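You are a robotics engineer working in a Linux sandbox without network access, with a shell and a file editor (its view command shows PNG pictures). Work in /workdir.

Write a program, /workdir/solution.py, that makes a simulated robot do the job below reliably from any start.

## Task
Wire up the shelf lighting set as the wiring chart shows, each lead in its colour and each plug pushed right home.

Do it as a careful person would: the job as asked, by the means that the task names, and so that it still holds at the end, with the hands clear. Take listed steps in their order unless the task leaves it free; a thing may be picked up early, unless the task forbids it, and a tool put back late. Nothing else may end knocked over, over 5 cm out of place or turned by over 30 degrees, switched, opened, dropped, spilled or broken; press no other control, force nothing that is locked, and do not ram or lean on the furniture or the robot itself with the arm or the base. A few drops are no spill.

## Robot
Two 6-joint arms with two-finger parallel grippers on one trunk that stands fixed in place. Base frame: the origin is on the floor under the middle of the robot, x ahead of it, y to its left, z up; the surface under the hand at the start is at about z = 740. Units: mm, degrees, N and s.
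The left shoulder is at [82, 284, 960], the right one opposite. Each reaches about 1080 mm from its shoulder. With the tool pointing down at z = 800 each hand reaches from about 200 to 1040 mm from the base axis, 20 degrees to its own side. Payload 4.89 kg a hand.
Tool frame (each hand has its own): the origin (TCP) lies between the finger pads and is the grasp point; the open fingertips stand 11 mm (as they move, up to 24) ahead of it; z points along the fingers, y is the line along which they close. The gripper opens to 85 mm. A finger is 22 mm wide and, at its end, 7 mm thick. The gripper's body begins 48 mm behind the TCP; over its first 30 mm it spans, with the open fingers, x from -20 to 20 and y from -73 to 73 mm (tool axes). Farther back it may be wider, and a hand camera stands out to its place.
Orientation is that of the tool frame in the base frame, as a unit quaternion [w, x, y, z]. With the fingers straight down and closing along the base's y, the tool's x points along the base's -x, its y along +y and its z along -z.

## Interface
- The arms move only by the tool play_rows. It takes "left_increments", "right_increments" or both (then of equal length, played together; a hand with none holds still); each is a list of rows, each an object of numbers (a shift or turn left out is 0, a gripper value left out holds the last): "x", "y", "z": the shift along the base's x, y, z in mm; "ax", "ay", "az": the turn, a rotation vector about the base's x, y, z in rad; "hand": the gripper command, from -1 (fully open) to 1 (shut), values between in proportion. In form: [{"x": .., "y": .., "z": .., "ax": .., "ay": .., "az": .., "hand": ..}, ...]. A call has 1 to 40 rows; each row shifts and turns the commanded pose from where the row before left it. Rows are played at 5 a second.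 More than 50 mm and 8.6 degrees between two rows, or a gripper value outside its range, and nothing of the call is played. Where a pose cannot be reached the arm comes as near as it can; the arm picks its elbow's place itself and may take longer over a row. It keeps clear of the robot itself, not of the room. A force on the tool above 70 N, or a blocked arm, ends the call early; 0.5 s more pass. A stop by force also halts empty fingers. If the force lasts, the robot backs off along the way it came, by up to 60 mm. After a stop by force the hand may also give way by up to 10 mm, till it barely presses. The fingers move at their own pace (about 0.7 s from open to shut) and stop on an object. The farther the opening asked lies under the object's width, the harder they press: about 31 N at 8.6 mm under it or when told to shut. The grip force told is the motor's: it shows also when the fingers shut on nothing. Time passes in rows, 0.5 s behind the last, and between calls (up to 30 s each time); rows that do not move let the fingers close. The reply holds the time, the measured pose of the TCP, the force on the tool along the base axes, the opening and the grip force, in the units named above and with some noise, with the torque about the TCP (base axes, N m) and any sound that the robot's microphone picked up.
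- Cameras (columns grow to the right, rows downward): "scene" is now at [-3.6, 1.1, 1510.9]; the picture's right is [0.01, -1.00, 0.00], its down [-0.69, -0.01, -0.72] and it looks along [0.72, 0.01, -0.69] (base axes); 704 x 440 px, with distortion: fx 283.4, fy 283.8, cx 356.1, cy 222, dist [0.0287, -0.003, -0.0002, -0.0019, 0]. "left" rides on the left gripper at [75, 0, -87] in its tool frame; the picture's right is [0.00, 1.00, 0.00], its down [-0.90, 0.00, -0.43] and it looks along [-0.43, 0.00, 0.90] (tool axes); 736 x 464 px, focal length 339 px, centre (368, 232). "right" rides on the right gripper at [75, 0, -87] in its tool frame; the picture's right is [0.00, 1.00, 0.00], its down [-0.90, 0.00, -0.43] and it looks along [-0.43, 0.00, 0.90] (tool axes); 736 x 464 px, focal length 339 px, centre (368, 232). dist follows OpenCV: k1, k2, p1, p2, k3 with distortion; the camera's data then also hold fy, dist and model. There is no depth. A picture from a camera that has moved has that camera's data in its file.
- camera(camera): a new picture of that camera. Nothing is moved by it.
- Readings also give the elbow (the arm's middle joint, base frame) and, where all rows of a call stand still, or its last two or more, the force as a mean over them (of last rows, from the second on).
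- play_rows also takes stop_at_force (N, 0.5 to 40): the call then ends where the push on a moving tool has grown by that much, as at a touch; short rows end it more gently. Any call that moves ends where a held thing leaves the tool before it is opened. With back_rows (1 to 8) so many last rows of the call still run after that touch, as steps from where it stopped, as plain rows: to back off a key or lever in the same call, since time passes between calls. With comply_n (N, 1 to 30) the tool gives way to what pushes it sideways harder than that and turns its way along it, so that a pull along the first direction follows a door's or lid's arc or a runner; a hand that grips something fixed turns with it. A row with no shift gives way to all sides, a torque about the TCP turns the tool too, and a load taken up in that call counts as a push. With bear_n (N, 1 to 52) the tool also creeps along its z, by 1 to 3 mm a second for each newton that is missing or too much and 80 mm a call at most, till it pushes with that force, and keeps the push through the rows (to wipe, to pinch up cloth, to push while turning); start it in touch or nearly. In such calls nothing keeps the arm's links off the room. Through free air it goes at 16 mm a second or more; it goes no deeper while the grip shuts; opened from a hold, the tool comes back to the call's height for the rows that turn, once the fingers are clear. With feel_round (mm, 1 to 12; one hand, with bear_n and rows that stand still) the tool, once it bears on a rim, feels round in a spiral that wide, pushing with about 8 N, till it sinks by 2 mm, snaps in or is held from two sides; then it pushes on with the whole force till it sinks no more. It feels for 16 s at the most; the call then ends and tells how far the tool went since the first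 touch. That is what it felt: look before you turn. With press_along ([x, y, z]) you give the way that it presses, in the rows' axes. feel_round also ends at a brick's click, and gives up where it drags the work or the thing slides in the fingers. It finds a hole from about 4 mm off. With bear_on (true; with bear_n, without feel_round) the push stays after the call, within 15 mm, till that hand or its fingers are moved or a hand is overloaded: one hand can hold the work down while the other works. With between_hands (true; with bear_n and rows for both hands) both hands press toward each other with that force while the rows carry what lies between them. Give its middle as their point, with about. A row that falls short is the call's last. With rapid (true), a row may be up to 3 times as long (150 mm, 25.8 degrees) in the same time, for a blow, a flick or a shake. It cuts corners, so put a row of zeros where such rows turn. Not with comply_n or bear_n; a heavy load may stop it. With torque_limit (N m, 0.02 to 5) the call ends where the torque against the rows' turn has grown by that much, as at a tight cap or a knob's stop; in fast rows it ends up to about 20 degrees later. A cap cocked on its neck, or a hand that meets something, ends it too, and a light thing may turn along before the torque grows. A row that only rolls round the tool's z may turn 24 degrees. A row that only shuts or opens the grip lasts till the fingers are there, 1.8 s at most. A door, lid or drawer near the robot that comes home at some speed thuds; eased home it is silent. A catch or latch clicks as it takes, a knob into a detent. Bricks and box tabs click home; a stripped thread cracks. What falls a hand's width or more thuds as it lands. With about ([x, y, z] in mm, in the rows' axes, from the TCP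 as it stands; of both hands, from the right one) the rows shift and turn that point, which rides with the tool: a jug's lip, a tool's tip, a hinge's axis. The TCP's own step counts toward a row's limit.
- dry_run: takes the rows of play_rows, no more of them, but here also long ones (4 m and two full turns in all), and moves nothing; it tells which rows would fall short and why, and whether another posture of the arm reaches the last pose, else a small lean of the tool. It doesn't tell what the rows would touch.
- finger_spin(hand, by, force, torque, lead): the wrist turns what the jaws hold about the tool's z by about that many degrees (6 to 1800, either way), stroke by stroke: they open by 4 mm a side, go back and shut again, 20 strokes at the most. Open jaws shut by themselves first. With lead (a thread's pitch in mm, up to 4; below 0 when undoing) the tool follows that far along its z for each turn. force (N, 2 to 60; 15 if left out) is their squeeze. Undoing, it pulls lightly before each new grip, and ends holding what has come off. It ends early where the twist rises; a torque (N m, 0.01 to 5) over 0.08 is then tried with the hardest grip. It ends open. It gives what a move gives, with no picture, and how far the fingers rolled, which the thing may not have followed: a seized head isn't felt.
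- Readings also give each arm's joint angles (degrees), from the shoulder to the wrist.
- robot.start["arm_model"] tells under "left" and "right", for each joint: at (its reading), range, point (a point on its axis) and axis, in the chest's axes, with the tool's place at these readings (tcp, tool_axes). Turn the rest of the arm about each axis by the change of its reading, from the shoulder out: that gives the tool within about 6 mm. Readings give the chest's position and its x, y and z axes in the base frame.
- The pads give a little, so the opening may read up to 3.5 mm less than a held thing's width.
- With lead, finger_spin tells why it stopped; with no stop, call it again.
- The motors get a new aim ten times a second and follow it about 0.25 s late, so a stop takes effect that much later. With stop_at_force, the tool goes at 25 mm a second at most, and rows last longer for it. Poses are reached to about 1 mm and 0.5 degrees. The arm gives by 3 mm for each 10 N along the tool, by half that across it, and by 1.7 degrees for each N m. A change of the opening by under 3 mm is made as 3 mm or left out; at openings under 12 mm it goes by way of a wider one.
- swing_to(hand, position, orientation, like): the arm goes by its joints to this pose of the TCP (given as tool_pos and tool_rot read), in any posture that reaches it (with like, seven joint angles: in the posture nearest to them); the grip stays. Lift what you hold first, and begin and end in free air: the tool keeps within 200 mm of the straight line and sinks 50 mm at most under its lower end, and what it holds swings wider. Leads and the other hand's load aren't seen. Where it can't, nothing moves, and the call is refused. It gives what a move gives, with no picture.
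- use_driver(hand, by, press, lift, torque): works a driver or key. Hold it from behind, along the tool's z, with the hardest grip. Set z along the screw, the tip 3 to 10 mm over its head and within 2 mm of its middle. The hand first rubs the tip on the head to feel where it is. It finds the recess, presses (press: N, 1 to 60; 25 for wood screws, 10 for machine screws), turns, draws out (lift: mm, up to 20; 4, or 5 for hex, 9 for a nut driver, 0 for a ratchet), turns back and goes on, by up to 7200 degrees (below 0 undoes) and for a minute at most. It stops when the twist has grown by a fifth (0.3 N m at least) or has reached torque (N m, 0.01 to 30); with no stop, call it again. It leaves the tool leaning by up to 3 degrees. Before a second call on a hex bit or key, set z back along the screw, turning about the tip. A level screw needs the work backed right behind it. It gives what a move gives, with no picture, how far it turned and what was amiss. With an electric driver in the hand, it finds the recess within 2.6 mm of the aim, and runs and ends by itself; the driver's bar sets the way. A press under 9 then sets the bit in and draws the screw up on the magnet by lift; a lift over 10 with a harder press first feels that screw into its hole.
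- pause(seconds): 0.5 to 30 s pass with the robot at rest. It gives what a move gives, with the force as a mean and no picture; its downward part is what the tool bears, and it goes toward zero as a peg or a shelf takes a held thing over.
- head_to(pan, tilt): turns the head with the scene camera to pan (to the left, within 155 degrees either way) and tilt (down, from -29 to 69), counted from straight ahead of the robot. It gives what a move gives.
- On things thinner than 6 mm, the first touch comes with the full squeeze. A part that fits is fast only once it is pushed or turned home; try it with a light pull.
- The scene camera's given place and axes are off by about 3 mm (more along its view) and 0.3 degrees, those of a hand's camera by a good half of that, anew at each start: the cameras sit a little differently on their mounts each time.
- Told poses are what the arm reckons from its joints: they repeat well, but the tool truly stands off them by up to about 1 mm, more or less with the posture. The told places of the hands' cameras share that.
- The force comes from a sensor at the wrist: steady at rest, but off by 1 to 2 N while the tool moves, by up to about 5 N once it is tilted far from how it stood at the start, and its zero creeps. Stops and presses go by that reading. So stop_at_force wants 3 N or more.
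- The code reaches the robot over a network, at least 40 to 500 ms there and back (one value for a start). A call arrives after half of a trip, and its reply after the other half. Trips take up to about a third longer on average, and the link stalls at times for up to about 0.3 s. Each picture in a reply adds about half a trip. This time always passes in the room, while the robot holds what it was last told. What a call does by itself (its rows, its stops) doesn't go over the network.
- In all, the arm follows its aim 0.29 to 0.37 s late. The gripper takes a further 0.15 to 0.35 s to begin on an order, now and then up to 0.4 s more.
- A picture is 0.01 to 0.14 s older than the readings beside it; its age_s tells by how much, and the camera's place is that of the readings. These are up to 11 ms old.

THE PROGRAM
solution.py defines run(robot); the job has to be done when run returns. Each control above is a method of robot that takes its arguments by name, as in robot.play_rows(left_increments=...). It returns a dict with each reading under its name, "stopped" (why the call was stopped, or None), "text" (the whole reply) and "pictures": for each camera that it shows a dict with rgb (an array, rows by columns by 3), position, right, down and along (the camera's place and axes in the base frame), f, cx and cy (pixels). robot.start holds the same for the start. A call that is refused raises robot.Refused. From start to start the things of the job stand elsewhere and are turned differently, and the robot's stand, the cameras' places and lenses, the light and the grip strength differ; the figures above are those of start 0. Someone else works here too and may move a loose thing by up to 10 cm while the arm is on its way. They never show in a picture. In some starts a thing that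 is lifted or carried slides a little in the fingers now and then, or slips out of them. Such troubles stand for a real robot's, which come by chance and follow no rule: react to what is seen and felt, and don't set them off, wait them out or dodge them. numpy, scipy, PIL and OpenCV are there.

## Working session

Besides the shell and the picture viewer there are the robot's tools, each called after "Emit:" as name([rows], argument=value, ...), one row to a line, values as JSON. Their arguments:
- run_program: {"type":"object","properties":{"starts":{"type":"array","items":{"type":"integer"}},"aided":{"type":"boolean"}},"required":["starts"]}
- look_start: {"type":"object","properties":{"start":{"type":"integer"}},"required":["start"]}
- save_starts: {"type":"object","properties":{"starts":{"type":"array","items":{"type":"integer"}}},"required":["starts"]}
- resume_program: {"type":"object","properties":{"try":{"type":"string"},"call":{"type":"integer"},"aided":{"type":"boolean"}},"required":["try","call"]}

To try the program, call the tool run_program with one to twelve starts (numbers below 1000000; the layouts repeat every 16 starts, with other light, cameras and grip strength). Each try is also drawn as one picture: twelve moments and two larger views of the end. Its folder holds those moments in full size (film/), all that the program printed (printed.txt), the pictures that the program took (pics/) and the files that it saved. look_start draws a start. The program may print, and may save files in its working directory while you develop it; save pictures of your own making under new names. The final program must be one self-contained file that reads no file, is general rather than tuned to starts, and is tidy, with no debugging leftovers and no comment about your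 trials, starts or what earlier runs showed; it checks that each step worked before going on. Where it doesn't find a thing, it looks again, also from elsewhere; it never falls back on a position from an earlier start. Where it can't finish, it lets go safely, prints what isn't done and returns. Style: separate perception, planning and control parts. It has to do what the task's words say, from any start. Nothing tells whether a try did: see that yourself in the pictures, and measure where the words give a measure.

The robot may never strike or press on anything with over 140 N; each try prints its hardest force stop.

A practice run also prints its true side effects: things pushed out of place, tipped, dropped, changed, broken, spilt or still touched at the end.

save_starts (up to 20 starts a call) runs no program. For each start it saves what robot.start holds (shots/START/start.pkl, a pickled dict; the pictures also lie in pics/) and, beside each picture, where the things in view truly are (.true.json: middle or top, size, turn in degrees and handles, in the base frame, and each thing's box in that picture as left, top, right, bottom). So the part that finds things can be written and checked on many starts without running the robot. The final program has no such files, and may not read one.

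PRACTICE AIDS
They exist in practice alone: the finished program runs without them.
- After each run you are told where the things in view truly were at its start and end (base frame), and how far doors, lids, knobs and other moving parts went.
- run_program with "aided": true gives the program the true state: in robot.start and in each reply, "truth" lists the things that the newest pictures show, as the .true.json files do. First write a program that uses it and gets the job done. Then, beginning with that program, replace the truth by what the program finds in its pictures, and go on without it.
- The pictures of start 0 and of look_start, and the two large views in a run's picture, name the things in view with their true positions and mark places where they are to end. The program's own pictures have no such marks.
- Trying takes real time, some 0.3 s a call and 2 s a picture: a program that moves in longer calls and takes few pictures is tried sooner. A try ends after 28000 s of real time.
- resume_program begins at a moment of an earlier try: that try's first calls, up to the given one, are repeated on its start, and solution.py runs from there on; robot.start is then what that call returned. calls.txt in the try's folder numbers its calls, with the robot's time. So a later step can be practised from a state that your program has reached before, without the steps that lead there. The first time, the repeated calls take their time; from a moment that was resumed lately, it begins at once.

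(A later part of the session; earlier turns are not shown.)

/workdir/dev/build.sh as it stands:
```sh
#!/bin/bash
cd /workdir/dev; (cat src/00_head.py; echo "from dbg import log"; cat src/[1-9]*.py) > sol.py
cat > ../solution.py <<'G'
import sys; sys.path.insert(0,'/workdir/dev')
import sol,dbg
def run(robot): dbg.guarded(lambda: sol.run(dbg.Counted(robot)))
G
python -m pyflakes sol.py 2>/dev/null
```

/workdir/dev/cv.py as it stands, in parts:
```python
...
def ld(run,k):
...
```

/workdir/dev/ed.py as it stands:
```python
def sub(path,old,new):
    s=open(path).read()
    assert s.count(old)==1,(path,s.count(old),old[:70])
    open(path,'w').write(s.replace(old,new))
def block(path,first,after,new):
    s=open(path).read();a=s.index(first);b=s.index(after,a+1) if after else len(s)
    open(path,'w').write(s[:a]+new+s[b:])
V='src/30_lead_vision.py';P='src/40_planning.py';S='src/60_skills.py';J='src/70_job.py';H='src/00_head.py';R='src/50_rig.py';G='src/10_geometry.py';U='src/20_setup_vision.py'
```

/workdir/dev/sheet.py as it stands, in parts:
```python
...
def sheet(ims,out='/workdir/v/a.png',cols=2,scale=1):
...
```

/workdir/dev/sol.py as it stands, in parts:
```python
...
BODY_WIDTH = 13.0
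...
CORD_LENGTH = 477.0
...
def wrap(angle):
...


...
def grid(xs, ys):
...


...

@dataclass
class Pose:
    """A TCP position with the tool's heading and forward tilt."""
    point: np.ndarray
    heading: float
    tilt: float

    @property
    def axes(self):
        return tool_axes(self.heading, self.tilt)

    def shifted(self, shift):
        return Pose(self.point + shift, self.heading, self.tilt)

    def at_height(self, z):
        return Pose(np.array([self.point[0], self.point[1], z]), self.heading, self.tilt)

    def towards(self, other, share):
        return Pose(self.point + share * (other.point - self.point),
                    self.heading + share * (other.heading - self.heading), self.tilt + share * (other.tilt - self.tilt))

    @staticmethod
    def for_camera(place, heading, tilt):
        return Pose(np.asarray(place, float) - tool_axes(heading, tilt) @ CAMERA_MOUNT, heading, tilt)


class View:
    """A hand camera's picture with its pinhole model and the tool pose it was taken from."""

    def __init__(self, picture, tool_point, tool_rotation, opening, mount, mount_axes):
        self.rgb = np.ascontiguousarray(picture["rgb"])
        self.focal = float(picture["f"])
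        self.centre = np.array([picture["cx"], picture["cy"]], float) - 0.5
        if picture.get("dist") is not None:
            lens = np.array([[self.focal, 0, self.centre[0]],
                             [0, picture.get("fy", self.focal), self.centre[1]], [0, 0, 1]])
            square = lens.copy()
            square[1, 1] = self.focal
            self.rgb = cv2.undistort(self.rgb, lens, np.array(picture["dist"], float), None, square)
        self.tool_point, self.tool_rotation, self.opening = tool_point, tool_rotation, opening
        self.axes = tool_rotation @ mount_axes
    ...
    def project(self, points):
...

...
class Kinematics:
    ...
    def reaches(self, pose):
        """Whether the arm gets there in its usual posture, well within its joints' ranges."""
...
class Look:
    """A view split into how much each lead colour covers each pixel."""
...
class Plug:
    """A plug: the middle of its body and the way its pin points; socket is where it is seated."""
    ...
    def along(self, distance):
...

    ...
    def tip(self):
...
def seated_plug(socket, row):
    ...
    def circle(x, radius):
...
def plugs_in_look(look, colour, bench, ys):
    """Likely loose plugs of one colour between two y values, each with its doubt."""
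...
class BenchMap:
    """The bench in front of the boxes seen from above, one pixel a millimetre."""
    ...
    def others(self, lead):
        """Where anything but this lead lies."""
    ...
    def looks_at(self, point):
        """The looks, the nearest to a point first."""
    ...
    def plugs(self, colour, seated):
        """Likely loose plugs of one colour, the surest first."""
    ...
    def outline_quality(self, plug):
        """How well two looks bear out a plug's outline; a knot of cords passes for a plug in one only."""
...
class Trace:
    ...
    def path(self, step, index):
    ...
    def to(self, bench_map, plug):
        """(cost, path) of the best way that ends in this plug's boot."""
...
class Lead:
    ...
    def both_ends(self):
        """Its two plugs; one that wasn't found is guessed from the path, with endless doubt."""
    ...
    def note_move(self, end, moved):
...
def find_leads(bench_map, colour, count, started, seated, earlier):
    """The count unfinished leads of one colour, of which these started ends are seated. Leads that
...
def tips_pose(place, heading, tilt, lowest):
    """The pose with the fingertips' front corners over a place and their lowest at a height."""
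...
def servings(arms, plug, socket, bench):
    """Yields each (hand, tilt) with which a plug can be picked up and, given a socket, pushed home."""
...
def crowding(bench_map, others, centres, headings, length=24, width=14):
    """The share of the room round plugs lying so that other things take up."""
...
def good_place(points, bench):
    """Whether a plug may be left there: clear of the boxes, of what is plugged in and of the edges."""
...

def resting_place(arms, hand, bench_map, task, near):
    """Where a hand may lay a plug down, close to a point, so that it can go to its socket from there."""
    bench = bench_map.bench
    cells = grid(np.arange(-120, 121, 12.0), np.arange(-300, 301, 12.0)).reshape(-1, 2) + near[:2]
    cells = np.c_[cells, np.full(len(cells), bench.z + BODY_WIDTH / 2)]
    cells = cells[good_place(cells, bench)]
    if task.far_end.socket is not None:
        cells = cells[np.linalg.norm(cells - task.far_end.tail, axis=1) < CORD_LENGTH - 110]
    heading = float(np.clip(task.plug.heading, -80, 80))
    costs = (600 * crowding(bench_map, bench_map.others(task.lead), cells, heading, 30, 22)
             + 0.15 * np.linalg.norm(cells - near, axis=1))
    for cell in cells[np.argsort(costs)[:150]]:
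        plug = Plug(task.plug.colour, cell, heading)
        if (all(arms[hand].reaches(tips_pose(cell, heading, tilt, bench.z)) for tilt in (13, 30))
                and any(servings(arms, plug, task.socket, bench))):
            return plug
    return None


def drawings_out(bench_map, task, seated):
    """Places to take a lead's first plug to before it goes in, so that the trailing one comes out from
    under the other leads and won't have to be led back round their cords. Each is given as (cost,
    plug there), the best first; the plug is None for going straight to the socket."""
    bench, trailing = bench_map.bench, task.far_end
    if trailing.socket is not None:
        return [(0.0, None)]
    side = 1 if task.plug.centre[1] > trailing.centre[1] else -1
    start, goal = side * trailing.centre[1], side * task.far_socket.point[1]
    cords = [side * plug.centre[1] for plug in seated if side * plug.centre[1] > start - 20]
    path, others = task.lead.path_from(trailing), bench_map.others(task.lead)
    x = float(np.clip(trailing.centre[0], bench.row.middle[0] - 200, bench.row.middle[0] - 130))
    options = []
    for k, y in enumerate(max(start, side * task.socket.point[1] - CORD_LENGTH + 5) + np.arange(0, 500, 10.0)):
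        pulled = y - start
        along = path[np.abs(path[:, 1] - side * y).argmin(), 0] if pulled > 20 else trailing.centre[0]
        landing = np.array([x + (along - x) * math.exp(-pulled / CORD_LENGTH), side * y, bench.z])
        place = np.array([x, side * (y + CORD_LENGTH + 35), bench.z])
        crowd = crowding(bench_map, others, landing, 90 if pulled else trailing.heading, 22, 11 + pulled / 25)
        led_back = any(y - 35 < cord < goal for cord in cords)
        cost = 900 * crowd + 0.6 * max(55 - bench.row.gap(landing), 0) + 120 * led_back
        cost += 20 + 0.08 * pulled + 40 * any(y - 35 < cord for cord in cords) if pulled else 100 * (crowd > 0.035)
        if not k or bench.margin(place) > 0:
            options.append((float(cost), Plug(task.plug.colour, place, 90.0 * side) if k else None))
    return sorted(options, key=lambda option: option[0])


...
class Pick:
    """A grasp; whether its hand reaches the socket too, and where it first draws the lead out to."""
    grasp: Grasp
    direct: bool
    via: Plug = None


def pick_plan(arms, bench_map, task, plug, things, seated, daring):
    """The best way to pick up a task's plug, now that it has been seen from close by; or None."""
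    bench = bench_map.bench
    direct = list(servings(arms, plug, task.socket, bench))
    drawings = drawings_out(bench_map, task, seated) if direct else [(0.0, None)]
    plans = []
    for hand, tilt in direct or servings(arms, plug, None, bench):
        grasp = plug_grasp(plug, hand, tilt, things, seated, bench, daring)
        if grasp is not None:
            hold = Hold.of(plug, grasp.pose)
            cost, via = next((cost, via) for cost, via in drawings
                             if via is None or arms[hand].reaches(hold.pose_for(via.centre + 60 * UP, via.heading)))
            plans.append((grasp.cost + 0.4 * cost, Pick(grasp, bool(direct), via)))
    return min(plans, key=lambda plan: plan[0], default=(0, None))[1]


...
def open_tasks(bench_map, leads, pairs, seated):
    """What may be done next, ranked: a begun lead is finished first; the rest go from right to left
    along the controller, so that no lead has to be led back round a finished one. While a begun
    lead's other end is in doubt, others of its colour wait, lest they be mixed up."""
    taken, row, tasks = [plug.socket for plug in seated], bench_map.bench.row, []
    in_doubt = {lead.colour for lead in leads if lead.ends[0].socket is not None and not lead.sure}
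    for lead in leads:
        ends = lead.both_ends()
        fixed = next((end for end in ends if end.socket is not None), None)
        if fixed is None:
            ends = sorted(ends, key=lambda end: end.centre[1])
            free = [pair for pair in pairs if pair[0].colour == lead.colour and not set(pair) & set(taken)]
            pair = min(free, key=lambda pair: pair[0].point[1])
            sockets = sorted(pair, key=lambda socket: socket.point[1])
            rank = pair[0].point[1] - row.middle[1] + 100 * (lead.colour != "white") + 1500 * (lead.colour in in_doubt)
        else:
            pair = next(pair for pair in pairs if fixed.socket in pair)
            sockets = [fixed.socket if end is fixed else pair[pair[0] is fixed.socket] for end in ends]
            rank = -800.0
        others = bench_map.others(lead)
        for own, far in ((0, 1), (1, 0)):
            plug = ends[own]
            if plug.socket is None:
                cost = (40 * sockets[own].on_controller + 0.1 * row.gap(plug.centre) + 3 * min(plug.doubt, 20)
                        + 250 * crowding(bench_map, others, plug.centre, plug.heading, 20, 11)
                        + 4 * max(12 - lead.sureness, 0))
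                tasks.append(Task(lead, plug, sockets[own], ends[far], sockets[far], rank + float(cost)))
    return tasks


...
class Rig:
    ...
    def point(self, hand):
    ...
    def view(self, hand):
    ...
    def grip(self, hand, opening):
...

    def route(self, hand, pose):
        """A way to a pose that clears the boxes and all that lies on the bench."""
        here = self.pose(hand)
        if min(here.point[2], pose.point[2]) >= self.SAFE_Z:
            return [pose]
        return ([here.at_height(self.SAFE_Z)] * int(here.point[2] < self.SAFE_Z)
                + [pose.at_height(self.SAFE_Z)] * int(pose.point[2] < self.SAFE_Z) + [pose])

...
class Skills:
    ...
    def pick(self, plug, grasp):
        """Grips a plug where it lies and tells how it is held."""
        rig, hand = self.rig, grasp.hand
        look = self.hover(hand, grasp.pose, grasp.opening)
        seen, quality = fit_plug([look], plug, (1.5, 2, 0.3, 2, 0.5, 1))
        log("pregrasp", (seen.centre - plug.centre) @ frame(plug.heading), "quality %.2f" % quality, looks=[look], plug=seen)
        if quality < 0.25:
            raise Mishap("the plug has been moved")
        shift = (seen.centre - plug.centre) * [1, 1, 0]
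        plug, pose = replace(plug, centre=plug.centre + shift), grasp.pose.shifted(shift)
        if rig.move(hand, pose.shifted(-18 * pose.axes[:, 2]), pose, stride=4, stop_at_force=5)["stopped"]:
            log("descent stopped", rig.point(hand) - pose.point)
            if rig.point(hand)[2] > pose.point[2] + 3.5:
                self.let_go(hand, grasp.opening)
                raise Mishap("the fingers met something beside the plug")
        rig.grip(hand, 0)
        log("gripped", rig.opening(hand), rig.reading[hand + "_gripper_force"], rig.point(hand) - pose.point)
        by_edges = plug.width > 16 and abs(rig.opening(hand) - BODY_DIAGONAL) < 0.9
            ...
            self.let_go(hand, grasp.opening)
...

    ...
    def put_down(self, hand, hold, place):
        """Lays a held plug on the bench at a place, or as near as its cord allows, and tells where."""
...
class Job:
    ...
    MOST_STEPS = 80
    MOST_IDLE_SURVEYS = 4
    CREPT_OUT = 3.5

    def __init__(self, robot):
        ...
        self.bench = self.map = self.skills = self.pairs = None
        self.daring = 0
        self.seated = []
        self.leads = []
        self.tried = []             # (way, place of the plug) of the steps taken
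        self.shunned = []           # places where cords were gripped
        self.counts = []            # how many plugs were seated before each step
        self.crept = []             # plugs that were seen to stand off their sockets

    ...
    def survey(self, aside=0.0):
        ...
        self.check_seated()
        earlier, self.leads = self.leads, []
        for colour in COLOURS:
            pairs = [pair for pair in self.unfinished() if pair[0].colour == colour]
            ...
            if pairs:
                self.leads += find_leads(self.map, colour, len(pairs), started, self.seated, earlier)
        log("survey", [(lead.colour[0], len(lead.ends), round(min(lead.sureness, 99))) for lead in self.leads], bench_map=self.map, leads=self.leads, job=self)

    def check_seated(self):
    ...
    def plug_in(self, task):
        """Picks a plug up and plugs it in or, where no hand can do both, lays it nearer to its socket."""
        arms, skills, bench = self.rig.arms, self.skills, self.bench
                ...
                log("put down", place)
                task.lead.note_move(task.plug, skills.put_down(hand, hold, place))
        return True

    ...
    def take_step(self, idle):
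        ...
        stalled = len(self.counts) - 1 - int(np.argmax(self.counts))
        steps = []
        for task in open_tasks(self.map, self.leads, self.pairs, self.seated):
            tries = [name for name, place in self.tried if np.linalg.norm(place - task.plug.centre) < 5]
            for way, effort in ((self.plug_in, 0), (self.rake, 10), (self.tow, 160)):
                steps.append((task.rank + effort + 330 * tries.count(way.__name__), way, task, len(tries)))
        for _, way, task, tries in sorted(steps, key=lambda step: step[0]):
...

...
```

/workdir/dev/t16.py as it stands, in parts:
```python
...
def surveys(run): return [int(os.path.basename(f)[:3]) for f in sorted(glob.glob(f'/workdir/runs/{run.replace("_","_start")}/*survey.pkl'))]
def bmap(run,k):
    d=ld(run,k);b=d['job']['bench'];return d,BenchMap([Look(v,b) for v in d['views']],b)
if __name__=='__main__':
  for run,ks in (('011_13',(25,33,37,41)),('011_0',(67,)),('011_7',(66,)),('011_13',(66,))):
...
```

Emit:
resume_program(try="019_start103", call=457)

```text
start 103: the program ran to its end; ended at 836 s after 7 calls; force stops 0; side effects: lt lead2 b is still touched; lt lead3 is still touched; picture: runs/021_start103/film.png
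truly, at the start (base frame, mm): red lead middle [662.0, 21.0, 743.0]; red plug middle [646.0, 282.0, 746.0], turned 3.0 degrees; red plug middle [678.0, -240.0, 746.0], turned -177.0 degrees; yellow lead middle [730.0, 89.0, 743.0]; yellow plug middle [717.0, 352.0, 746.0], turned 3.0 degrees; yellow plug middle [744.0, -174.0, 746.0], turned -177.0 degrees; blue lead middle [814.0, -65.0, 743.0]; blue plug middle [799.0, 197.0, 746.0], turned 4.0 degrees; blue plug middle [850.0, -325.0, 746.0], turned -172.0 degrees; white lead middle [642.0, -103.0, 743.0]; white plug middle [644.0, 158.0, 746.0], turned 0.0 degrees; white plug middle [639.0, -364.0, 746.0], turned 180.0 degrees; white lead middle [728.0, -217.0, 743.0]; white plug middle [722.0, 44.0, 746.0], turned 2.0 degrees; white plug middle [736.0, -478.0, 746.0], turned -178.0 degrees; white lead middle [795.0, -74.0, 743.0]
truly, at the end (base frame, mm): red lead middle [668.0, 26.0, 743.0]; red plug middle [646.0, 282.0, 746.0], turned 3.0 degrees; red plug middle [726.0, -226.0, 746.0], turned -171.0 degrees; yellow lead middle [747.0, 226.0, 746.0]; yellow plug middle [734.0, 23.0, 747.0], turned 167.0 degrees; blue lead middle [769.0, 115.0, 752.0]; blue plug middle [883.0, -15.0, 764.0], turned -90.0 degrees; white lead middle [774.0, -201.0, 751.0]; white plug middle [881.0, -50.0, 764.0], turned -90.0 degrees; white plug middle [881.0, -377.0, 764.0], turned -91.0 degrees; white lead middle [773.0, -285.0, 750.0]; white plug middle [881.0, -120.0, 764.0], turned -90.0 degrees; white plug middle [881.0, -452.0, 764.0], turned -90.0 degrees; white lead middle [804.0, -95.0, 751.0]; white plug middle [881.0, -85.0, 764.0], turned -90.0 degrees; white plug middle [881.0, -230.0, 764.0], turned -90.0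 degrees
14.4 None {'tool_pos': [738.3, 40.0, 770.4], 'force': [0.7, -1.0, 1.1], 'grip_width': 13.2, 'gripper_force': 7.2, 'ft_torque': [0.1, 0.02, 0.0]}
11.3 None {'tool_pos': [737.8, 39.9, 770.4], 'force': [0.5, -1.3, 0.2], 'grip_width': 13.2, 'gripper_force': 20.0, 'ft_torque': [0.1, -0.03, 0.02]}
0 None {'tool_pos': [738.0, 39.9, 770.4], 'force': [0.7, -1.2, 0.1], 'grip_width': 13.2, 'gripper_force': 35.1, 'ft_torque': [0.09, -0.02, 0.02]}
```

```bash
cd /workdir/dev; python - <<'E'
import cv2,json,glob,numpy as np
from sheet import sheet
fs=sorted(glob.glob('/workdir/runs/020_start103/pics/*left.png'))[-1:]+sorted(glob.glob('/workdir/runs/021_start103/pics/*left.png'))[-4:]
print(fs)
sheet([cv2.resize(cv2.imread(f)[170:400,230:510,::-1],None,fx=2,fy=2) for f in fs],cols=3)
E
```

```text
['/workdir/runs/020_start103/pics/511_left.png', '/workdir/runs/021_start103/pics/511_left.png', '/workdir/runs/021_start103/pics/513_left.png', '/workdir/runs/021_start103/pics/515_left.png', '/workdir/runs/021_start103/pics/517_left.png']
```

View /workdir/v/a.png

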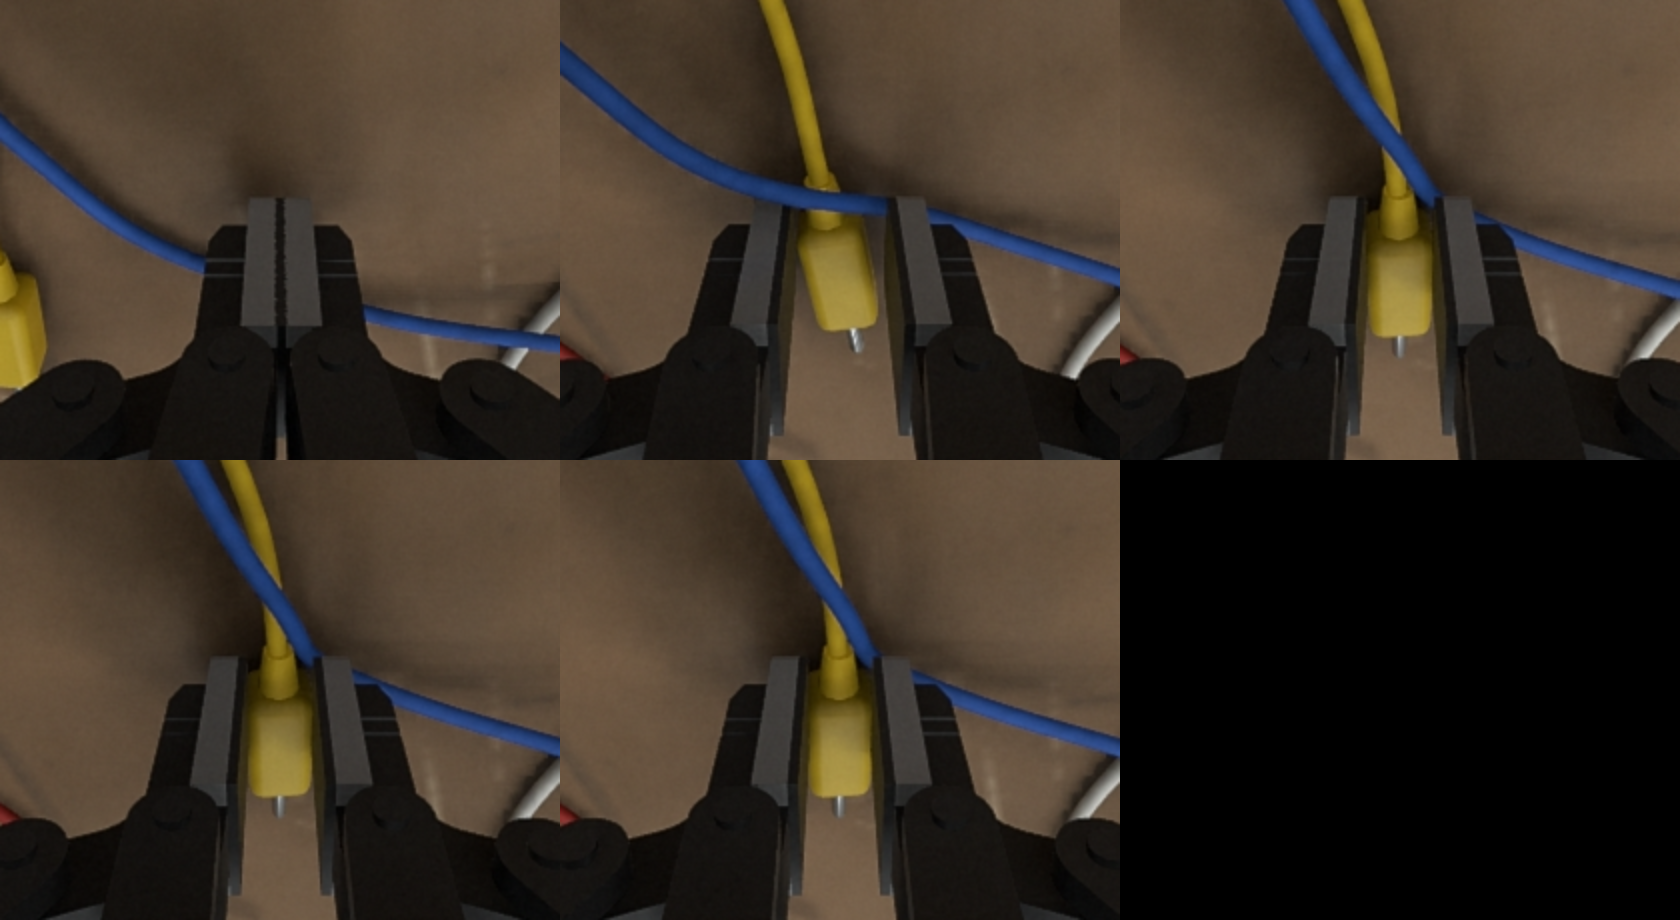

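```bash
cd /workdir; cat > solution.py <<'E'
def run(robot):
    k=lambda r:{n:r.get('left_'+n) for n in ('tool_pos','force','grip_width','gripper_force')}
    for w in (13.6,0):
        r=robot.play_rows(left_increments=[{'hand':1-2*w/85},{}]);print(w,r['stopped'],k(r))
E
```

```text
(no output)
```

Emit:
resume_program(try="019_start103", call=457)

```text
start 103: the program ran to its end; ended at 833 s after 2 calls; force stops 0; side effects: lt lead2 b is still touched; lt lead3 is still touched; picture: runs/022_start103/film.png
truly, at the start (base frame, mm): red lead middle [662.0, 21.0, 743.0]; red plug middle [646.0, 282.0, 746.0], turned 3.0 degrees; red plug middle [678.0, -240.0, 746.0], turned -177.0 degrees; yellow lead middle [730.0, 89.0, 743.0]; yellow plug middle [717.0, 352.0, 746.0], turned 3.0 degrees; yellow plug middle [744.0, -174.0, 746.0], turned -177.0 degrees; blue lead middle [814.0, -65.0, 743.0]; blue plug middle [799.0, 197.0, 746.0], turned 4.0 degrees; blue plug middle [850.0, -325.0, 746.0], turned -172.0 degrees; white lead middle [642.0, -103.0, 743.0]; white plug middle [644.0, 158.0, 746.0], turned 0.0 degrees; white plug middle [639.0, -364.0, 746.0], turned 180.0 degrees; white lead middle [728.0, -217.0, 743.0]; white plug middle [722.0, 44.0, 746.0], turned 2.0 degrees; white plug middle [736.0, -478.0, 746.0], turned -178.0 degrees; white lead middle [795.0, -74.0, 743.0]
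truly, at the end (base frame, mm): red lead middle [668.0, 26.0, 743.0]; red plug middle [646.0, 282.0, 746.0], turned 3.0 degrees; red plug middle [726.0, -226.0, 746.0], turned -171.0 degrees; yellow lead middle [747.0, 226.0, 746.0]; yellow plug middle [735.0, 23.0, 747.0], turned 168.0 degrees; blue lead middle [769.0, 114.0, 752.0]; blue plug middle [884.0, -15.0, 764.0], turned -90.0 degrees; white lead middle [774.0, -201.0, 751.0]; white plug middle [881.0, -50.0, 764.0], turned -90.0 degrees; white plug middle [881.0, -377.0, 764.0], turned -91.0 degrees; white lead middle [773.0, -285.0, 750.0]; white plug middle [881.0, -120.0, 764.0], turned -90.0 degrees; white plug middle [881.0, -452.0, 764.0], turned -90.0 degrees; white lead middle [804.0, -95.0, 751.0]; white plug middle [881.0, -85.0, 764.0], turned -90.0 degrees; white plug middle [881.0, -230.0, 764.0], turned -90.0 degrees
13.6 None {'tool_pos': [738.3, 39.9, 771.1], 'force': [0.8, -1.1, 0.9], 'grip_width': 13.2, 'gripper_force': 11.7}
0 None {'tool_pos': [738.3, 39.9, 771.0], 'force': [0.6, -1.1, 3.2], 'grip_width': 13.2, 'gripper_force': 31.3}
```

```bash
cd /workdir/dev; cat > e8.py <<'E'
from ed import *
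sub(R,'''    def route(self, hand, pose):''','''    def shut_on(self, hand, width):
        """Grips a thing, lightly at first, so that a cord under the fingertips can slip away."""
        self.grip(hand, width + 0.5)
        self.grip(hand, 0)

    def route(self, hand, pose):''')
sub(S,'''        rig.grip(hand, 0)
        log("gripped"''','''        rig.shut_on(hand, plug.width)
        log("gripped"''')
sub(S,'''            rig.grip(hand, 0)
        log("press grip"''','''            rig.shut_on(hand, BODY_WIDTH)
        log("press grip"''')
block(P,'def resting_place','def drawings_out','''def resting_place(arms, hand, bench_map, task, near):
    """Where a hand may lay a plug down, close to a point, so that it can go to its socket from there.
    A plug in doubt is rather laid far out, which straightens its cord and shows where that leads."""
    bench = bench_map.bench
    heading, anchors, slack = float(np.clip(task.plug.heading, -80, 80)), [task.far_end], 110
    if task.suspects:
        side = 1 if task.plug.centre[1] > task.far_end.centre[1] else -1
        near = np.array([bench.row.middle[0] - 150, task.plug.centre[1] + 250 * side, bench.z])
        heading, anchors, slack = 80.0 * side, task.suspects, 35
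    cells = grid(np.arange(-120, 121, 12.0), np.arange(-300, 301, 12.0)).reshape(-1, 2) + near[:2]
    cells = np.c_[cells, np.full(len(cells), bench.z + BODY_WIDTH / 2)]
    cells = cells[good_place(cells, bench)]
    for anchor in anchors:
        if anchor.socket is not None:
            cells = cells[np.linalg.norm(cells - anchor.tail, axis=1) < CORD_LENGTH - slack]
    costs = (600 * crowding(bench_map, bench_map.others(task.lead), cells, heading, 30, 22)
             + 0.15 * np.linalg.norm(cells - near, axis=1))
    for cell in cells[np.argsort(costs)[:150]]:
        plug = Plug(task.plug.colour, cell, heading)
        if (all(arms[hand].reaches(tips_pose(cell, heading, tilt, bench.z)) for tilt in (13, 30))
                and any(servings(arms, plug, task.socket, bench))):
            return plug
    return None


''')
sub(P,'''    """A grasp; whether its hand reaches the socket too, and where it first draws the lead out to."""''','''    """A grasp; whether its hand takes the plug to its socket, and where it first draws the lead out to."""''')
sub(P,'''    direct = list(servings(arms, plug, task.socket, bench))
''','''    direct = [] if task.suspects else list(servings(arms, plug, task.socket, bench))
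''')
block(P,'@dataclass\nclass Task','        others = bench_map.others(lead)\n        for own, far','''@dataclass
class Task:
    """A loose plug and its socket, with the lead's other end and that one's socket. While the plug
    may be mixed up with another lead's, suspects are the seated plugs that it may belong to."""
    lead: Lead
    plug: Plug
    socket: Socket
    far_end: Plug
    far_socket: Socket
    suspects: list
    rank: float


def suspects_for(lead, leads):
    """The seated ends of all leads that may be mixed up with this one."""
    alike = [other for other in leads if other.colour == lead.colour and not other.sure]
    if lead.sure or len(alike) < 2:
        return []
    return [end for other in alike for end in other.ends if end.socket is not None]


def open_tasks(bench_map, leads, pairs, seated, guessing):
    """What may be done next, ranked: a begun lead is finished first; the rest go from right to left
    along the controller, so that no lead has to be led back round a finished one. While a begun
    lead's other end is in doubt, others of its colour wait; unless guessing, that is cleared up first."""
    taken, row, tasks = [plug.socket for plug in seated], bench_map.bench.row, []
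    in_doubt = {lead.colour for lead in leads if lead.ends[0].socket is not None and not lead.sure}
    for lead in leads:
        ends, suspects = lead.both_ends(), [] if guessing else suspects_for(lead, leads)
        fixed = next((end for end in ends if end.socket is not None), None)
        if fixed is None:
            ends = sorted(ends, key=lambda end: end.centre[1])
            free = [pair for pair in pairs if pair[0].colour == lead.colour and not set(pair) & set(taken)]
            pair = min(free, key=lambda pair: pair[0].point[1])
            sockets = sorted(pair, key=lambda socket: socket.point[1])
            rank = pair[0].point[1] - row.middle[1] + 100 * (lead.colour != "white") + 1500 * (lead.colour in in_doubt)
            rank = -700.0 if suspects else rank
        else:
            pair = next(pair for pair in pairs if fixed.socket in pair)
            sockets = [fixed.socket if end is fixed else pair[pair[0] is fixed.socket] for end in ends]
            rank = -800.0
''')
sub(P,'''sockets[far], rank + float(cost)))''','''sockets[far], suspects, rank + float(cost)))''')
sub(J,'''    MOST_IDLE_SURVEYS = 4
''','''    MOST_IDLE_SURVEYS = 4
    MOST_DOUBTFUL_SURVEYS = 9
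''')
sub(J,'''        self.daring = 0
        self.seated = []
        self.leads = []
''','''        self.daring = 0
        self.doubtful = 0           # for how many surveys on end leads may have been mixed up
        self.seated = []
        self.leads = []
        self.wired = []             # the leads that are finished
        self.laid_out = []          # places where plugs in doubt were laid
''')
sub(J,'''        earlier, self.leads = self.leads, []
''','''        known, self.leads = self.leads + self.wired, []
        self.wired = [lead for lead in known if all(end in self.seated for end in lead.both_ends())]
        earlier = [lead for lead in known if lead not in self.wired]
''')
sub(J,'''started, self.seated, earlier)
''','''started, self.seated, earlier)
        self.doubtful = self.doubtful + 1 if any(suspects_for(lead, self.leads) for lead in self.leads) else 0
''')
sub(J,'''"""Picks a plug up and plugs it in or, where no hand can do both, lays it nearer to its socket."""''','''"""Picks a plug up and plugs it in. Where no hand can do both, it is laid nearer to its socket, and
        where it may belong to another lead, it is laid out."""''')
sub(J,'''                task.lead.note_move(task.plug, skills.put_down(hand, hold, place))
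''','''                laid = skills.put_down(hand, hold, place)
                task.lead.note_move(task.plug, laid)
                if task.suspects:
                    self.laid_out.append(laid.centre)
''')
sub(J,'''        steps = []
        for task in open_tasks(self.map, self.leads, self.pairs, self.seated):
            tries = [name for name, place in self.tried if np.linalg.norm(place - task.plug.centre) < 5]
''','''        guessing = self.doubtful > self.MOST_DOUBTFUL_SURVEYS or idle > 2
        steps = []
        for task in open_tasks(self.map, self.leads, self.pairs, self.seated, guessing):
            tries = [name for name, place in self.tried if np.linalg.norm(place - task.plug.centre) < 5]
            if task.suspects:
                task.rank += 250 * sum(np.linalg.norm(place - task.plug.centre) < 60 for place in self.laid_out)
''')
E
python e8.py; ./build.sh; grep -n "left over" src/*.py; grep -E "STEP plug|put down|survey" /workdir/runs/014_start5/log.txt | cut -c1-150 | head -20
```

```text
src/30_lead_vision.py:622:    by what is left over."""
src/50_rig.py:106:        """Takes out what a move has left over."""
[27] survey [('r', 2, 76), ('y', 2, 74), ('b', 2, 76), ('w', 2, 53), ('w', 2, 72), ('w', 2, 72), ('w', 2, 76)] #001
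[44] survey [('r', 2, 76), ('y', 2, 74), ('b', 2, 76), ('w', 2, 72), ('w', 2, 72), ('w', 1, 20), ('w', 2, 22)] #002
[44] STEP plug white[ 838.3 -456.5  746.5] h-98 p0 r0 LIGHT B 
[82] survey [('r', 2, 76), ('y', 2, 74), ('b', 2, 76), ('w', 2, 72), ('w', 2, 72), ('w', 2, 22), ('w', 2, 75)] #006
[82] STEP plug white[820.3  56.5 746.5] h95 p0 r0 channel 4 
[123] survey [('r', 2, 76), ('y', 2, 74), ('b', 2, 76), ('w', 2, 72), ('w', 2, 72), ('w', 2, 75)] #010
[123] STEP plug white[ 740.3 -257.5  746.5] h-80 p0 r0 LIGHT D 
[161] survey [('r', 2, 76), ('y', 2, 74), ('b', 2, 76), ('w', 2, 75), ('w', 2, 75), ('w', 2, 75)] #014
[161] STEP plug white[675.3  -8.5 746.5] h100 p0 r0 channel 3 
[198] survey [('r', 2, 76), ('y', 2, 74), ('b', 2, 76), ('w', 2, 75), ('w', 2, 75)] #018
[198] STEP plug white[ 680.3 -444.5  746.5] h-100 p0 r0 LIGHT A 
[237] survey [('r', 2, 76), ('y', 2, 74), ('b', 2, 76), ('w', 2, 75), ('w', 2, 75)] #022
[237] STEP plug white[703.3  77.5 746.5] h95 p0 r0 channel 2 
[277] survey [('r', 2, 76), ('y', 2, 74), ('b', 2, 76), ('w', 2, 75)] #026
[277] STEP plug white[787.3 220.5 746.5] h95 p0 r0 channel 1 
[312] survey [('r', 2, 76), ('y', 2, 74), ('b', 2, 76), ('w', 2, 75)] #030
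[312] STEP plug white[ 840.3 -299.5  746.5] h-90 p0 r0 LIGHT C 
[331] survey [('r', 2, 76), ('y', 2, 74), ('b', 2, 76), ('w', 2, 75)] #032
[353] survey [('r', 2, 76), ('y', 2, 74), ('b', 2, 76), ('w', 2, 0)] #034
[375] survey [('r', 2, 76), ('y', 2, 74), ('b', 2, 76), ('w', 2, 15)] #036
```

```bash
cd /workdir/dev; python - <<'E'
from ed import *
sub(J,'''            if task.suspects:
                task.rank += 250 * sum(np.linalg.norm(place - task.plug.centre) < 60 for place in self.laid_out)
''','''            layings = [place for place in self.laid_out if np.linalg.norm(place - task.plug.centre) < 60]
            rank = task.rank + 250 * len(layings) * bool(task.suspects)
''')
sub(J,'steps.append((task.rank + effort','steps.append((rank + effort')
E
./build.sh; cat > t34.py <<'E'
from t16 import *
import re,io
from multiprocessing import Pool
def nm(e): return e.socket.name if e.socket else tuple(e.centre[:2].round().astype(int).tolist())
def same(a,b): return len(a.ends)==len(b.ends) and all(any(np.linalg.norm(e.centre-f.centre)<12 for f in b.ends) for e in a.ends)
def f(d):
    run=os.path.basename(d).replace('_start','_');out=[];ks=surveys(run)
    txt=open(d+'/log.txt').read();chunks=re.split(r'\[\d+\] survey .*\n',txt)[1:]
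    leads=[];wired=[];bench=None;S={};low=999
    for n,k in enumerate(ks):
        D=ld(run,k);j=D['job']
        if bench is None:
            bench=j['bench'];pairs=j['pairs'];S={s.name:seated_plug(s,bench.row) for s in bench.row.sockets}
        seated=[S[p.socket.name] for p in j['seated']]
        if n:
            g=re.search(r'STEP plug white\[ *([-\d.]+) +([-\d.]+) .*r0 (.*?) *\n',chunks[n-1])
            if g:
                xy=np.array([float(g[1]),float(g[2])]);c=[(np.linalg.norm(e.centre[:2]-xy),i,l,e) for i,l in enumerate(leads) for e in l.ends if e.socket is None]
                _,_,l,e=min(c,key=lambda t:t[0])
                h=re.search(r'put down white\[ *([-\d.]+) +([-\d.]+) .*h([-\d]+)',chunks[n-1])
                if S[g[3]] in seated: l.note_move(e,S[g[3]])
                elif h: l.note_move(e,Plug('white',np.array([float(h[1]),float(h[2]),746.5]),float(h[3])))
        taken={p.socket for p in seated};un=[p for p in pairs if not set(p)<=taken and p[0].colour=='white']
        if not un: break
        m=BenchMap([Look(v,bench) for v in D['views']],bench)
        known=leads+wired;wired=[l for l in known if all(e in seated for e in l.both_ends())]
        leads=find_leads(m,'white',len(un),[p for p in seated if any(p.socket in q for q in un)],seated,[l for l in known if l not in wired])
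        old=[l for l in D['leads'] if l.colour=='white']
        diff=[l for l in leads if not any(same(l,o) for o in old)]
        doubt=any(suspects_for(l,leads) for l in leads)
        if len(leads)>1: low=min([low]+[l.sureness for l in leads if l.ends[0].socket is not None and len(l.ends)==2])
        if diff or doubt:
            out.append('   #%d %s new %s\n        old %s'%(k,'DOUBT'*doubt,[([nm(e) for e in l.ends],round(min(l.sureness,99))) for l in leads if doubt or l in diff],[([nm(e) for e in l.ends],round(min(l.sureness,99))) for l in old if doubt or not any(same(l,o) for o in leads)]))
    return '\n'.join(['%s low %.0f'%(run,low)]+out)
if __name__=='__main__':
  with Pool(2) as p:
    for l in p.imap(f,sorted(glob.glob('/workdir/runs/%s_start*'%sys.argv[1]))): print(l,flush=True)
E
time python t34.py '01[4568]'
```

```text
014_1 low 49
014_2 low 31
014_3 low 72
014_4 low 45
014_5 low 2
   #34  new [(['channel 1', (851, -246)], 43)]
        old [(['channel 1', (806, -118)], 0)]
   #44  new [(['channel 1', (842, -253)], 43)]
        old [(['channel 1', (799, -125)], 0)]
   #99 DOUBT new [(['LIGHT D', (854, -87)], 2), (['channel 2', (746, -96)], 9)]
        old [(['LIGHT D', (828, -134)], 7), (['channel 2', (746, -96)], 7)]
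   #101 DOUBT new [(['LIGHT D', (746, -97)], 15), (['channel 2', (854, -87)], 15)]
        old [(['LIGHT D', (828, -134)], 8), (['channel 2', (749, -97)], 8)]
014_6 low 76
014_8 low 74
014_9 low 74
015_16 low 75
015_23 low 74
015_26 low 92
015_27 low 38
015_28 low 91
015_29 low 70
015_30 low 59
015_31 low 80
016_17 low 76
016_18 low 34
016_19 low 73
016_20 low 55
   #26  new [([(703, 265), (731, -176)], 45)]
        old [([(703, 265), (747, -189)], 9)]
016_21 low 10
   #6  new [([(813, 55), (794, -321)], 18)]
        old [([(813, 55)], 3)]
   #18 DOUBT new [([(715, 63), (680, -447)], 70), (['LIGHT D', (757, -167)], 10), ([(642, 252)], 6)]
        old [([(715, 63), (680, -447)], 71), (['LIGHT D', (757, -167)], 18), ([(642, 252)], 18)]
016_22 low 76
016_24 low 76
016_25 low 43
018_32 low 54
018_34 low 33
018_35 low 75
018_37 low 59
018_43 low 55
018_50 low 33
018_51 low 78
   #6  new [([(851, 346), (732, -154)], 76)]
        old [([(851, 346)], 14)]
018_59 low 52
real	3m4.722s
user	5m49.302s
sys	0m2.339s
```

```bash
cd /workdir/dev; cat sv.py | head -20; python sv.py 016_21:#6 016_21:#18 016_20:#26 018_51:#6
```

```text
import sys,glob,cv2,os
from sheet import sheet
if os.path.exists('/workdir/v/a.png'): os.remove('/workdir/v/a.png')
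ims=[]
for a in sys.argv[1:]:
    run,_,sel=a.partition(':');F=sorted(glob.glob(f'/workdir/runs/{run.replace("_","_start")}/*survey.jpg'))
    if sel:
        idx=[]
        for s in sel.split(','):
            idx+=[i for i,f in enumerate(F) if os.path.basename(f).startswith(s[1:].zfill(3))] if s[0]=='#' else [int(s)]
        F=[F[i] for i in idx]
    for f in F:
        im=cv2.imread(f)[...,::-1].copy();cv2.putText(im,run+' #'+os.path.basename(f)[:3],(5,325),0,.7,(255,255,0),2);ims.append(im)
sheet(ims,cols=1 if len(ims)<=3 else 2,scale=1 if len(ims)<=3 else .72)
```

View /workdir/v/a.png

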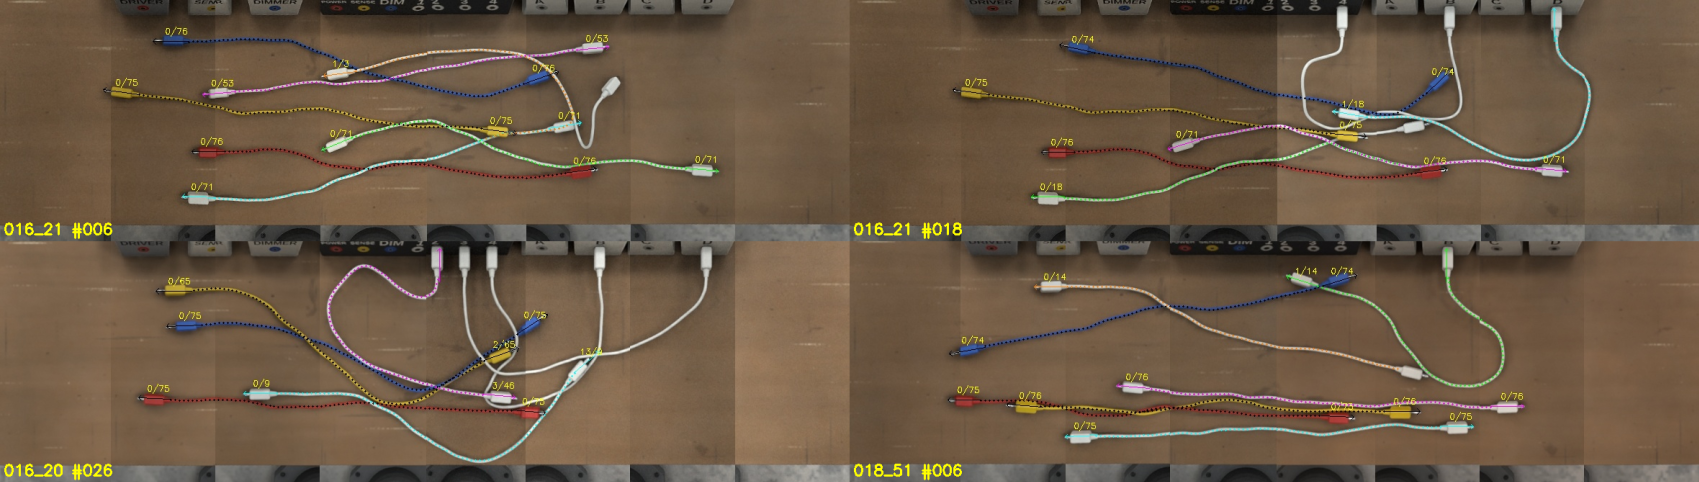

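```bash
cd /workdir/dev; cat > t35.py <<'E'
from t16 import *
from sheet import sheet
ims=[]
for run,k,at in (('016_21',18,(741,-255)),('018_51',6,(732,-154)),('016_21',6,(794,-321))):
    d,m=bmap(run,k);j=d['job']
    print(run,k,m.stations.round(),[(p.centre[:2].round(),round(p.heading),round(p.doubt,1)) for p in m.plugs('white',j['seated'])])
    for l in m.looks_at(np.array(at))[:2]:
        u,v=l.view.project(np.array([*at,746.])).round().astype(int)
        print('   ',[(p.centre[:2].round(),round(p.heading),round(p.doubt,1)) for p in plugs_in_look(l,'white',m.bench,(at[1]-20,at[1]+20))])
        for im in (l.view.rgb,np.dstack([l.cover['white']*255]*3).astype(np.uint8)):
            ims.append(cv2.resize(cv2.getRectSubPix(np.ascontiguousarray(im),(110,110),(float(u),float(v))),None,fx=3,fy=3))
sheet(ims,cols=4)
E
python t35.py
```

```text
016_21 18 [ 442. -135.  297. -280.  152. -425.    7. -568.] [(array([642., 252.]), 90, 0.0), (array([715.,  63.]), 108, 0.1), (array([ 680., -447.]), -95, 0.2), (array([ 757., -167.]), 80, 0.7), (array([ 741., -257.]), 108, 3.9), (array([ 757., -230.]), 90, 11.8), (array([ 747., -277.]), -78, 17.5), (array([ 756., -198.]), 85, 21.4), (array([ 754., -250.]), 65, 24.0)]
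    [(array([ 741., -257.]), 108, 3.5), (array([ 757., -235.]), -90, 10.3)]
    [(array([ 741., -259.]), 108, 4.0), (array([ 756., -235.]), -92, 9.7), (array([ 737., -241.]), 98, 17.3)]
018_51 6 [ 542.  -34.  395. -180.  251. -325.  105. -468.] [(array([712., 232.]), 85, 0.0), (array([ 657., -218.]), -90, 0.0), (array([851., 346.]), 90, 0.0), (array([ 685., -289.]), -90, 0.0), (array([644., 303.]), 92, 0.1), (array([859.,  -3.]), 72, 0.7), (array([ 732., -154.]), -105, 2.8)]
    [(array([ 732., -154.]), -105, 2.8)]
    [(array([ 733., -160.]), -98, 1.7), (array([ 737., -142.]), 75, 14.5)]
016_21 6 [ 441. -135.  299. -279.  152. -424.    7. -570.] [(array([642., 252.]), 88, 0.0), (array([716.,  58.]), 112, 0.0), (array([786., 223.]), 95, 0.1), (array([ 848., -297.]), -85, 0.1), (array([ 741., -259.]), -80, 0.1), (array([ 680., -449.]), -95, 0.1), (array([813.,  55.]), 98, 1.0), (array([ 794., -321.]), -40, 8.3), (array([ 839., -181.]), 82, 26.1)]
    [(array([ 795., -321.]), -40, 4.7), (array([ 848., -301.]), -85, 7.7)]
    []
```

View /workdir/v/a.png

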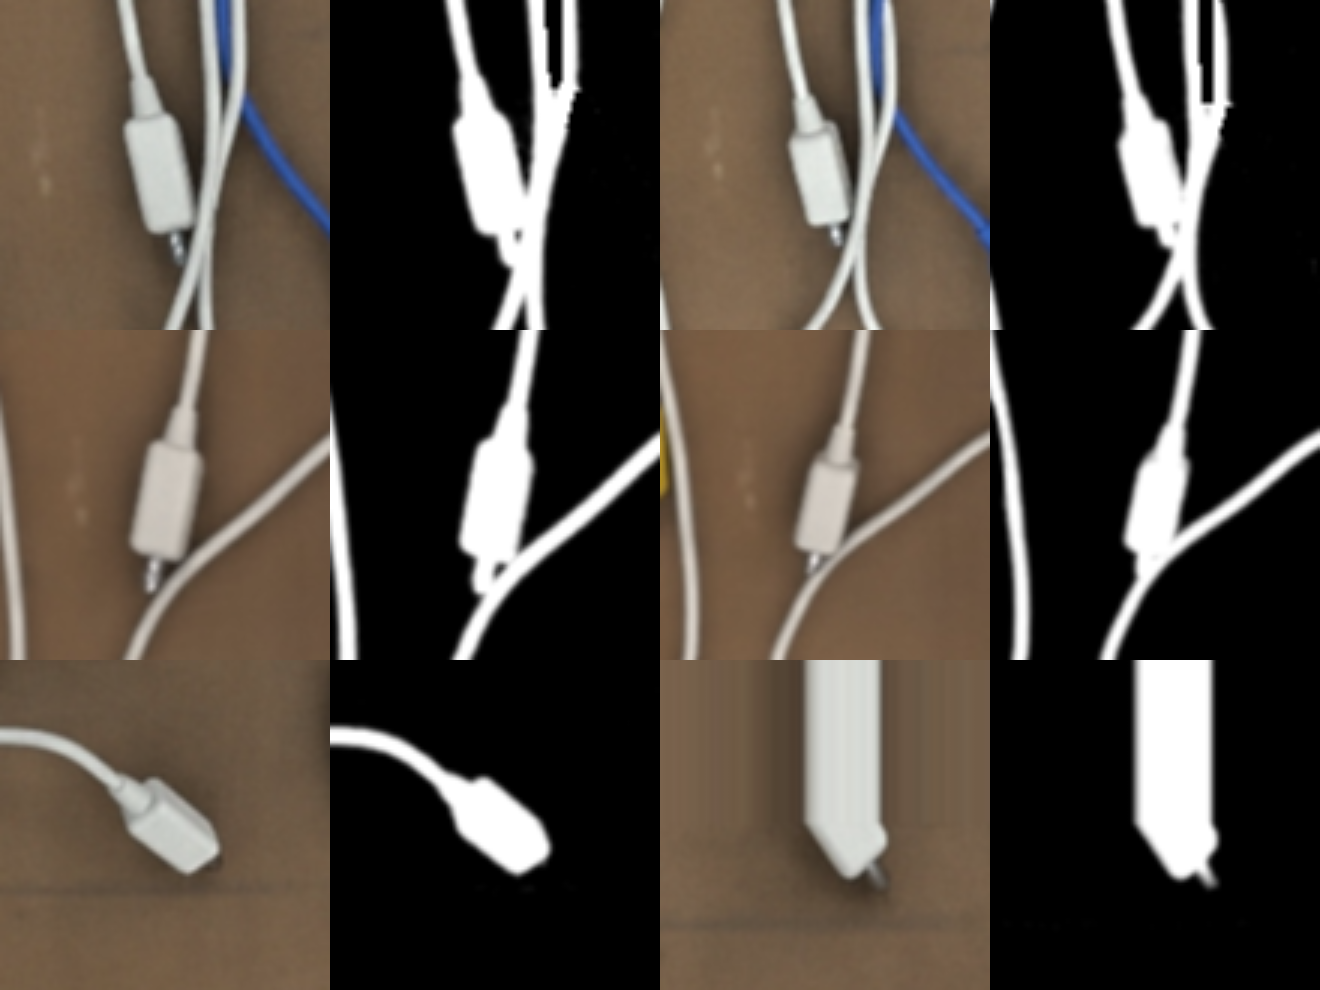

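```bash
cd /workdir/dev; cat > t36.py <<'E'
from t16 import *
from sheet import sheet
from multiprocessing import Pool
import pickle
def f(d):
    run=os.path.basename(d).replace('_start','_');out=[]
    for k in surveys(run):
        D=ld(run,k)
        if not any(l.colour=='white' for l in D['leads']): break
        m=BenchMap([Look(v,D['job']['bench']) for v in D['views']],D['job']['bench'])
        for p in m.plugs('white',D['job']['seated']):
            if 1<p.doubt<9:
                q=m.outline_quality(p);r=m.outline_quality(replace(p,heading=wrap(p.heading+180)))
                l=m.looks_at(p.centre)[0];uv=l.view.project(p.centre);tip=(l.view.project(p.along(30))-uv)*2+90
                im=cv2.resize(cv2.getRectSubPix(np.ascontiguousarray(l.view.rgb),(90,90),tuple(map(float,uv))),None,fx=2,fy=2)
                cv2.circle(im,tuple(tip.round().astype(int).tolist()),3,(255,0,0),-1)
                cv2.putText(im,'%.2f %.2f d%.0f'%(q,r,p.doubt),(2,14),0,.5,(255,255,0),1);cv2.putText(im,'%s #%d'%(run,k),(2,175),0,.45,(0,255,255),1)
                out.append((r-q,im))
    return out
if __name__=='__main__':
  with Pool(2) as p: A=sum(p.map(f,sorted(glob.glob('/workdir/runs/01[568]_start*'))),[])
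  A.sort(key=lambda a:-a[0]);print(len(A),np.round([a[0] for a in A[:40]],2).tolist());pickle.dump(A,open('/tmp/flip.pkl','wb'))
  sheet([a[1] for a in A[:32]],cols=8)
E
time python t36.py
```

```text
126 [0.5, 0.16, 0.16, 0.15, 0.13, 0.09, 0.09, 0.08, 0.03, 0.02, 0.01, 0.0, 0.0, 0.0, 0.0, -0.0, -0.0, -0.01, -0.01, -0.01, -0.02, -0.02, -0.02, -0.02, -0.02, -0.02, -0.03, -0.05, -0.06, -0.07, -0.08, -0.09, -0.09, -0.1, -0.11, -0.11, -0.12, -0.13, -0.14, -0.15]
real	1m30.688s
user	2m38.187s
sys	0m1.352s
```

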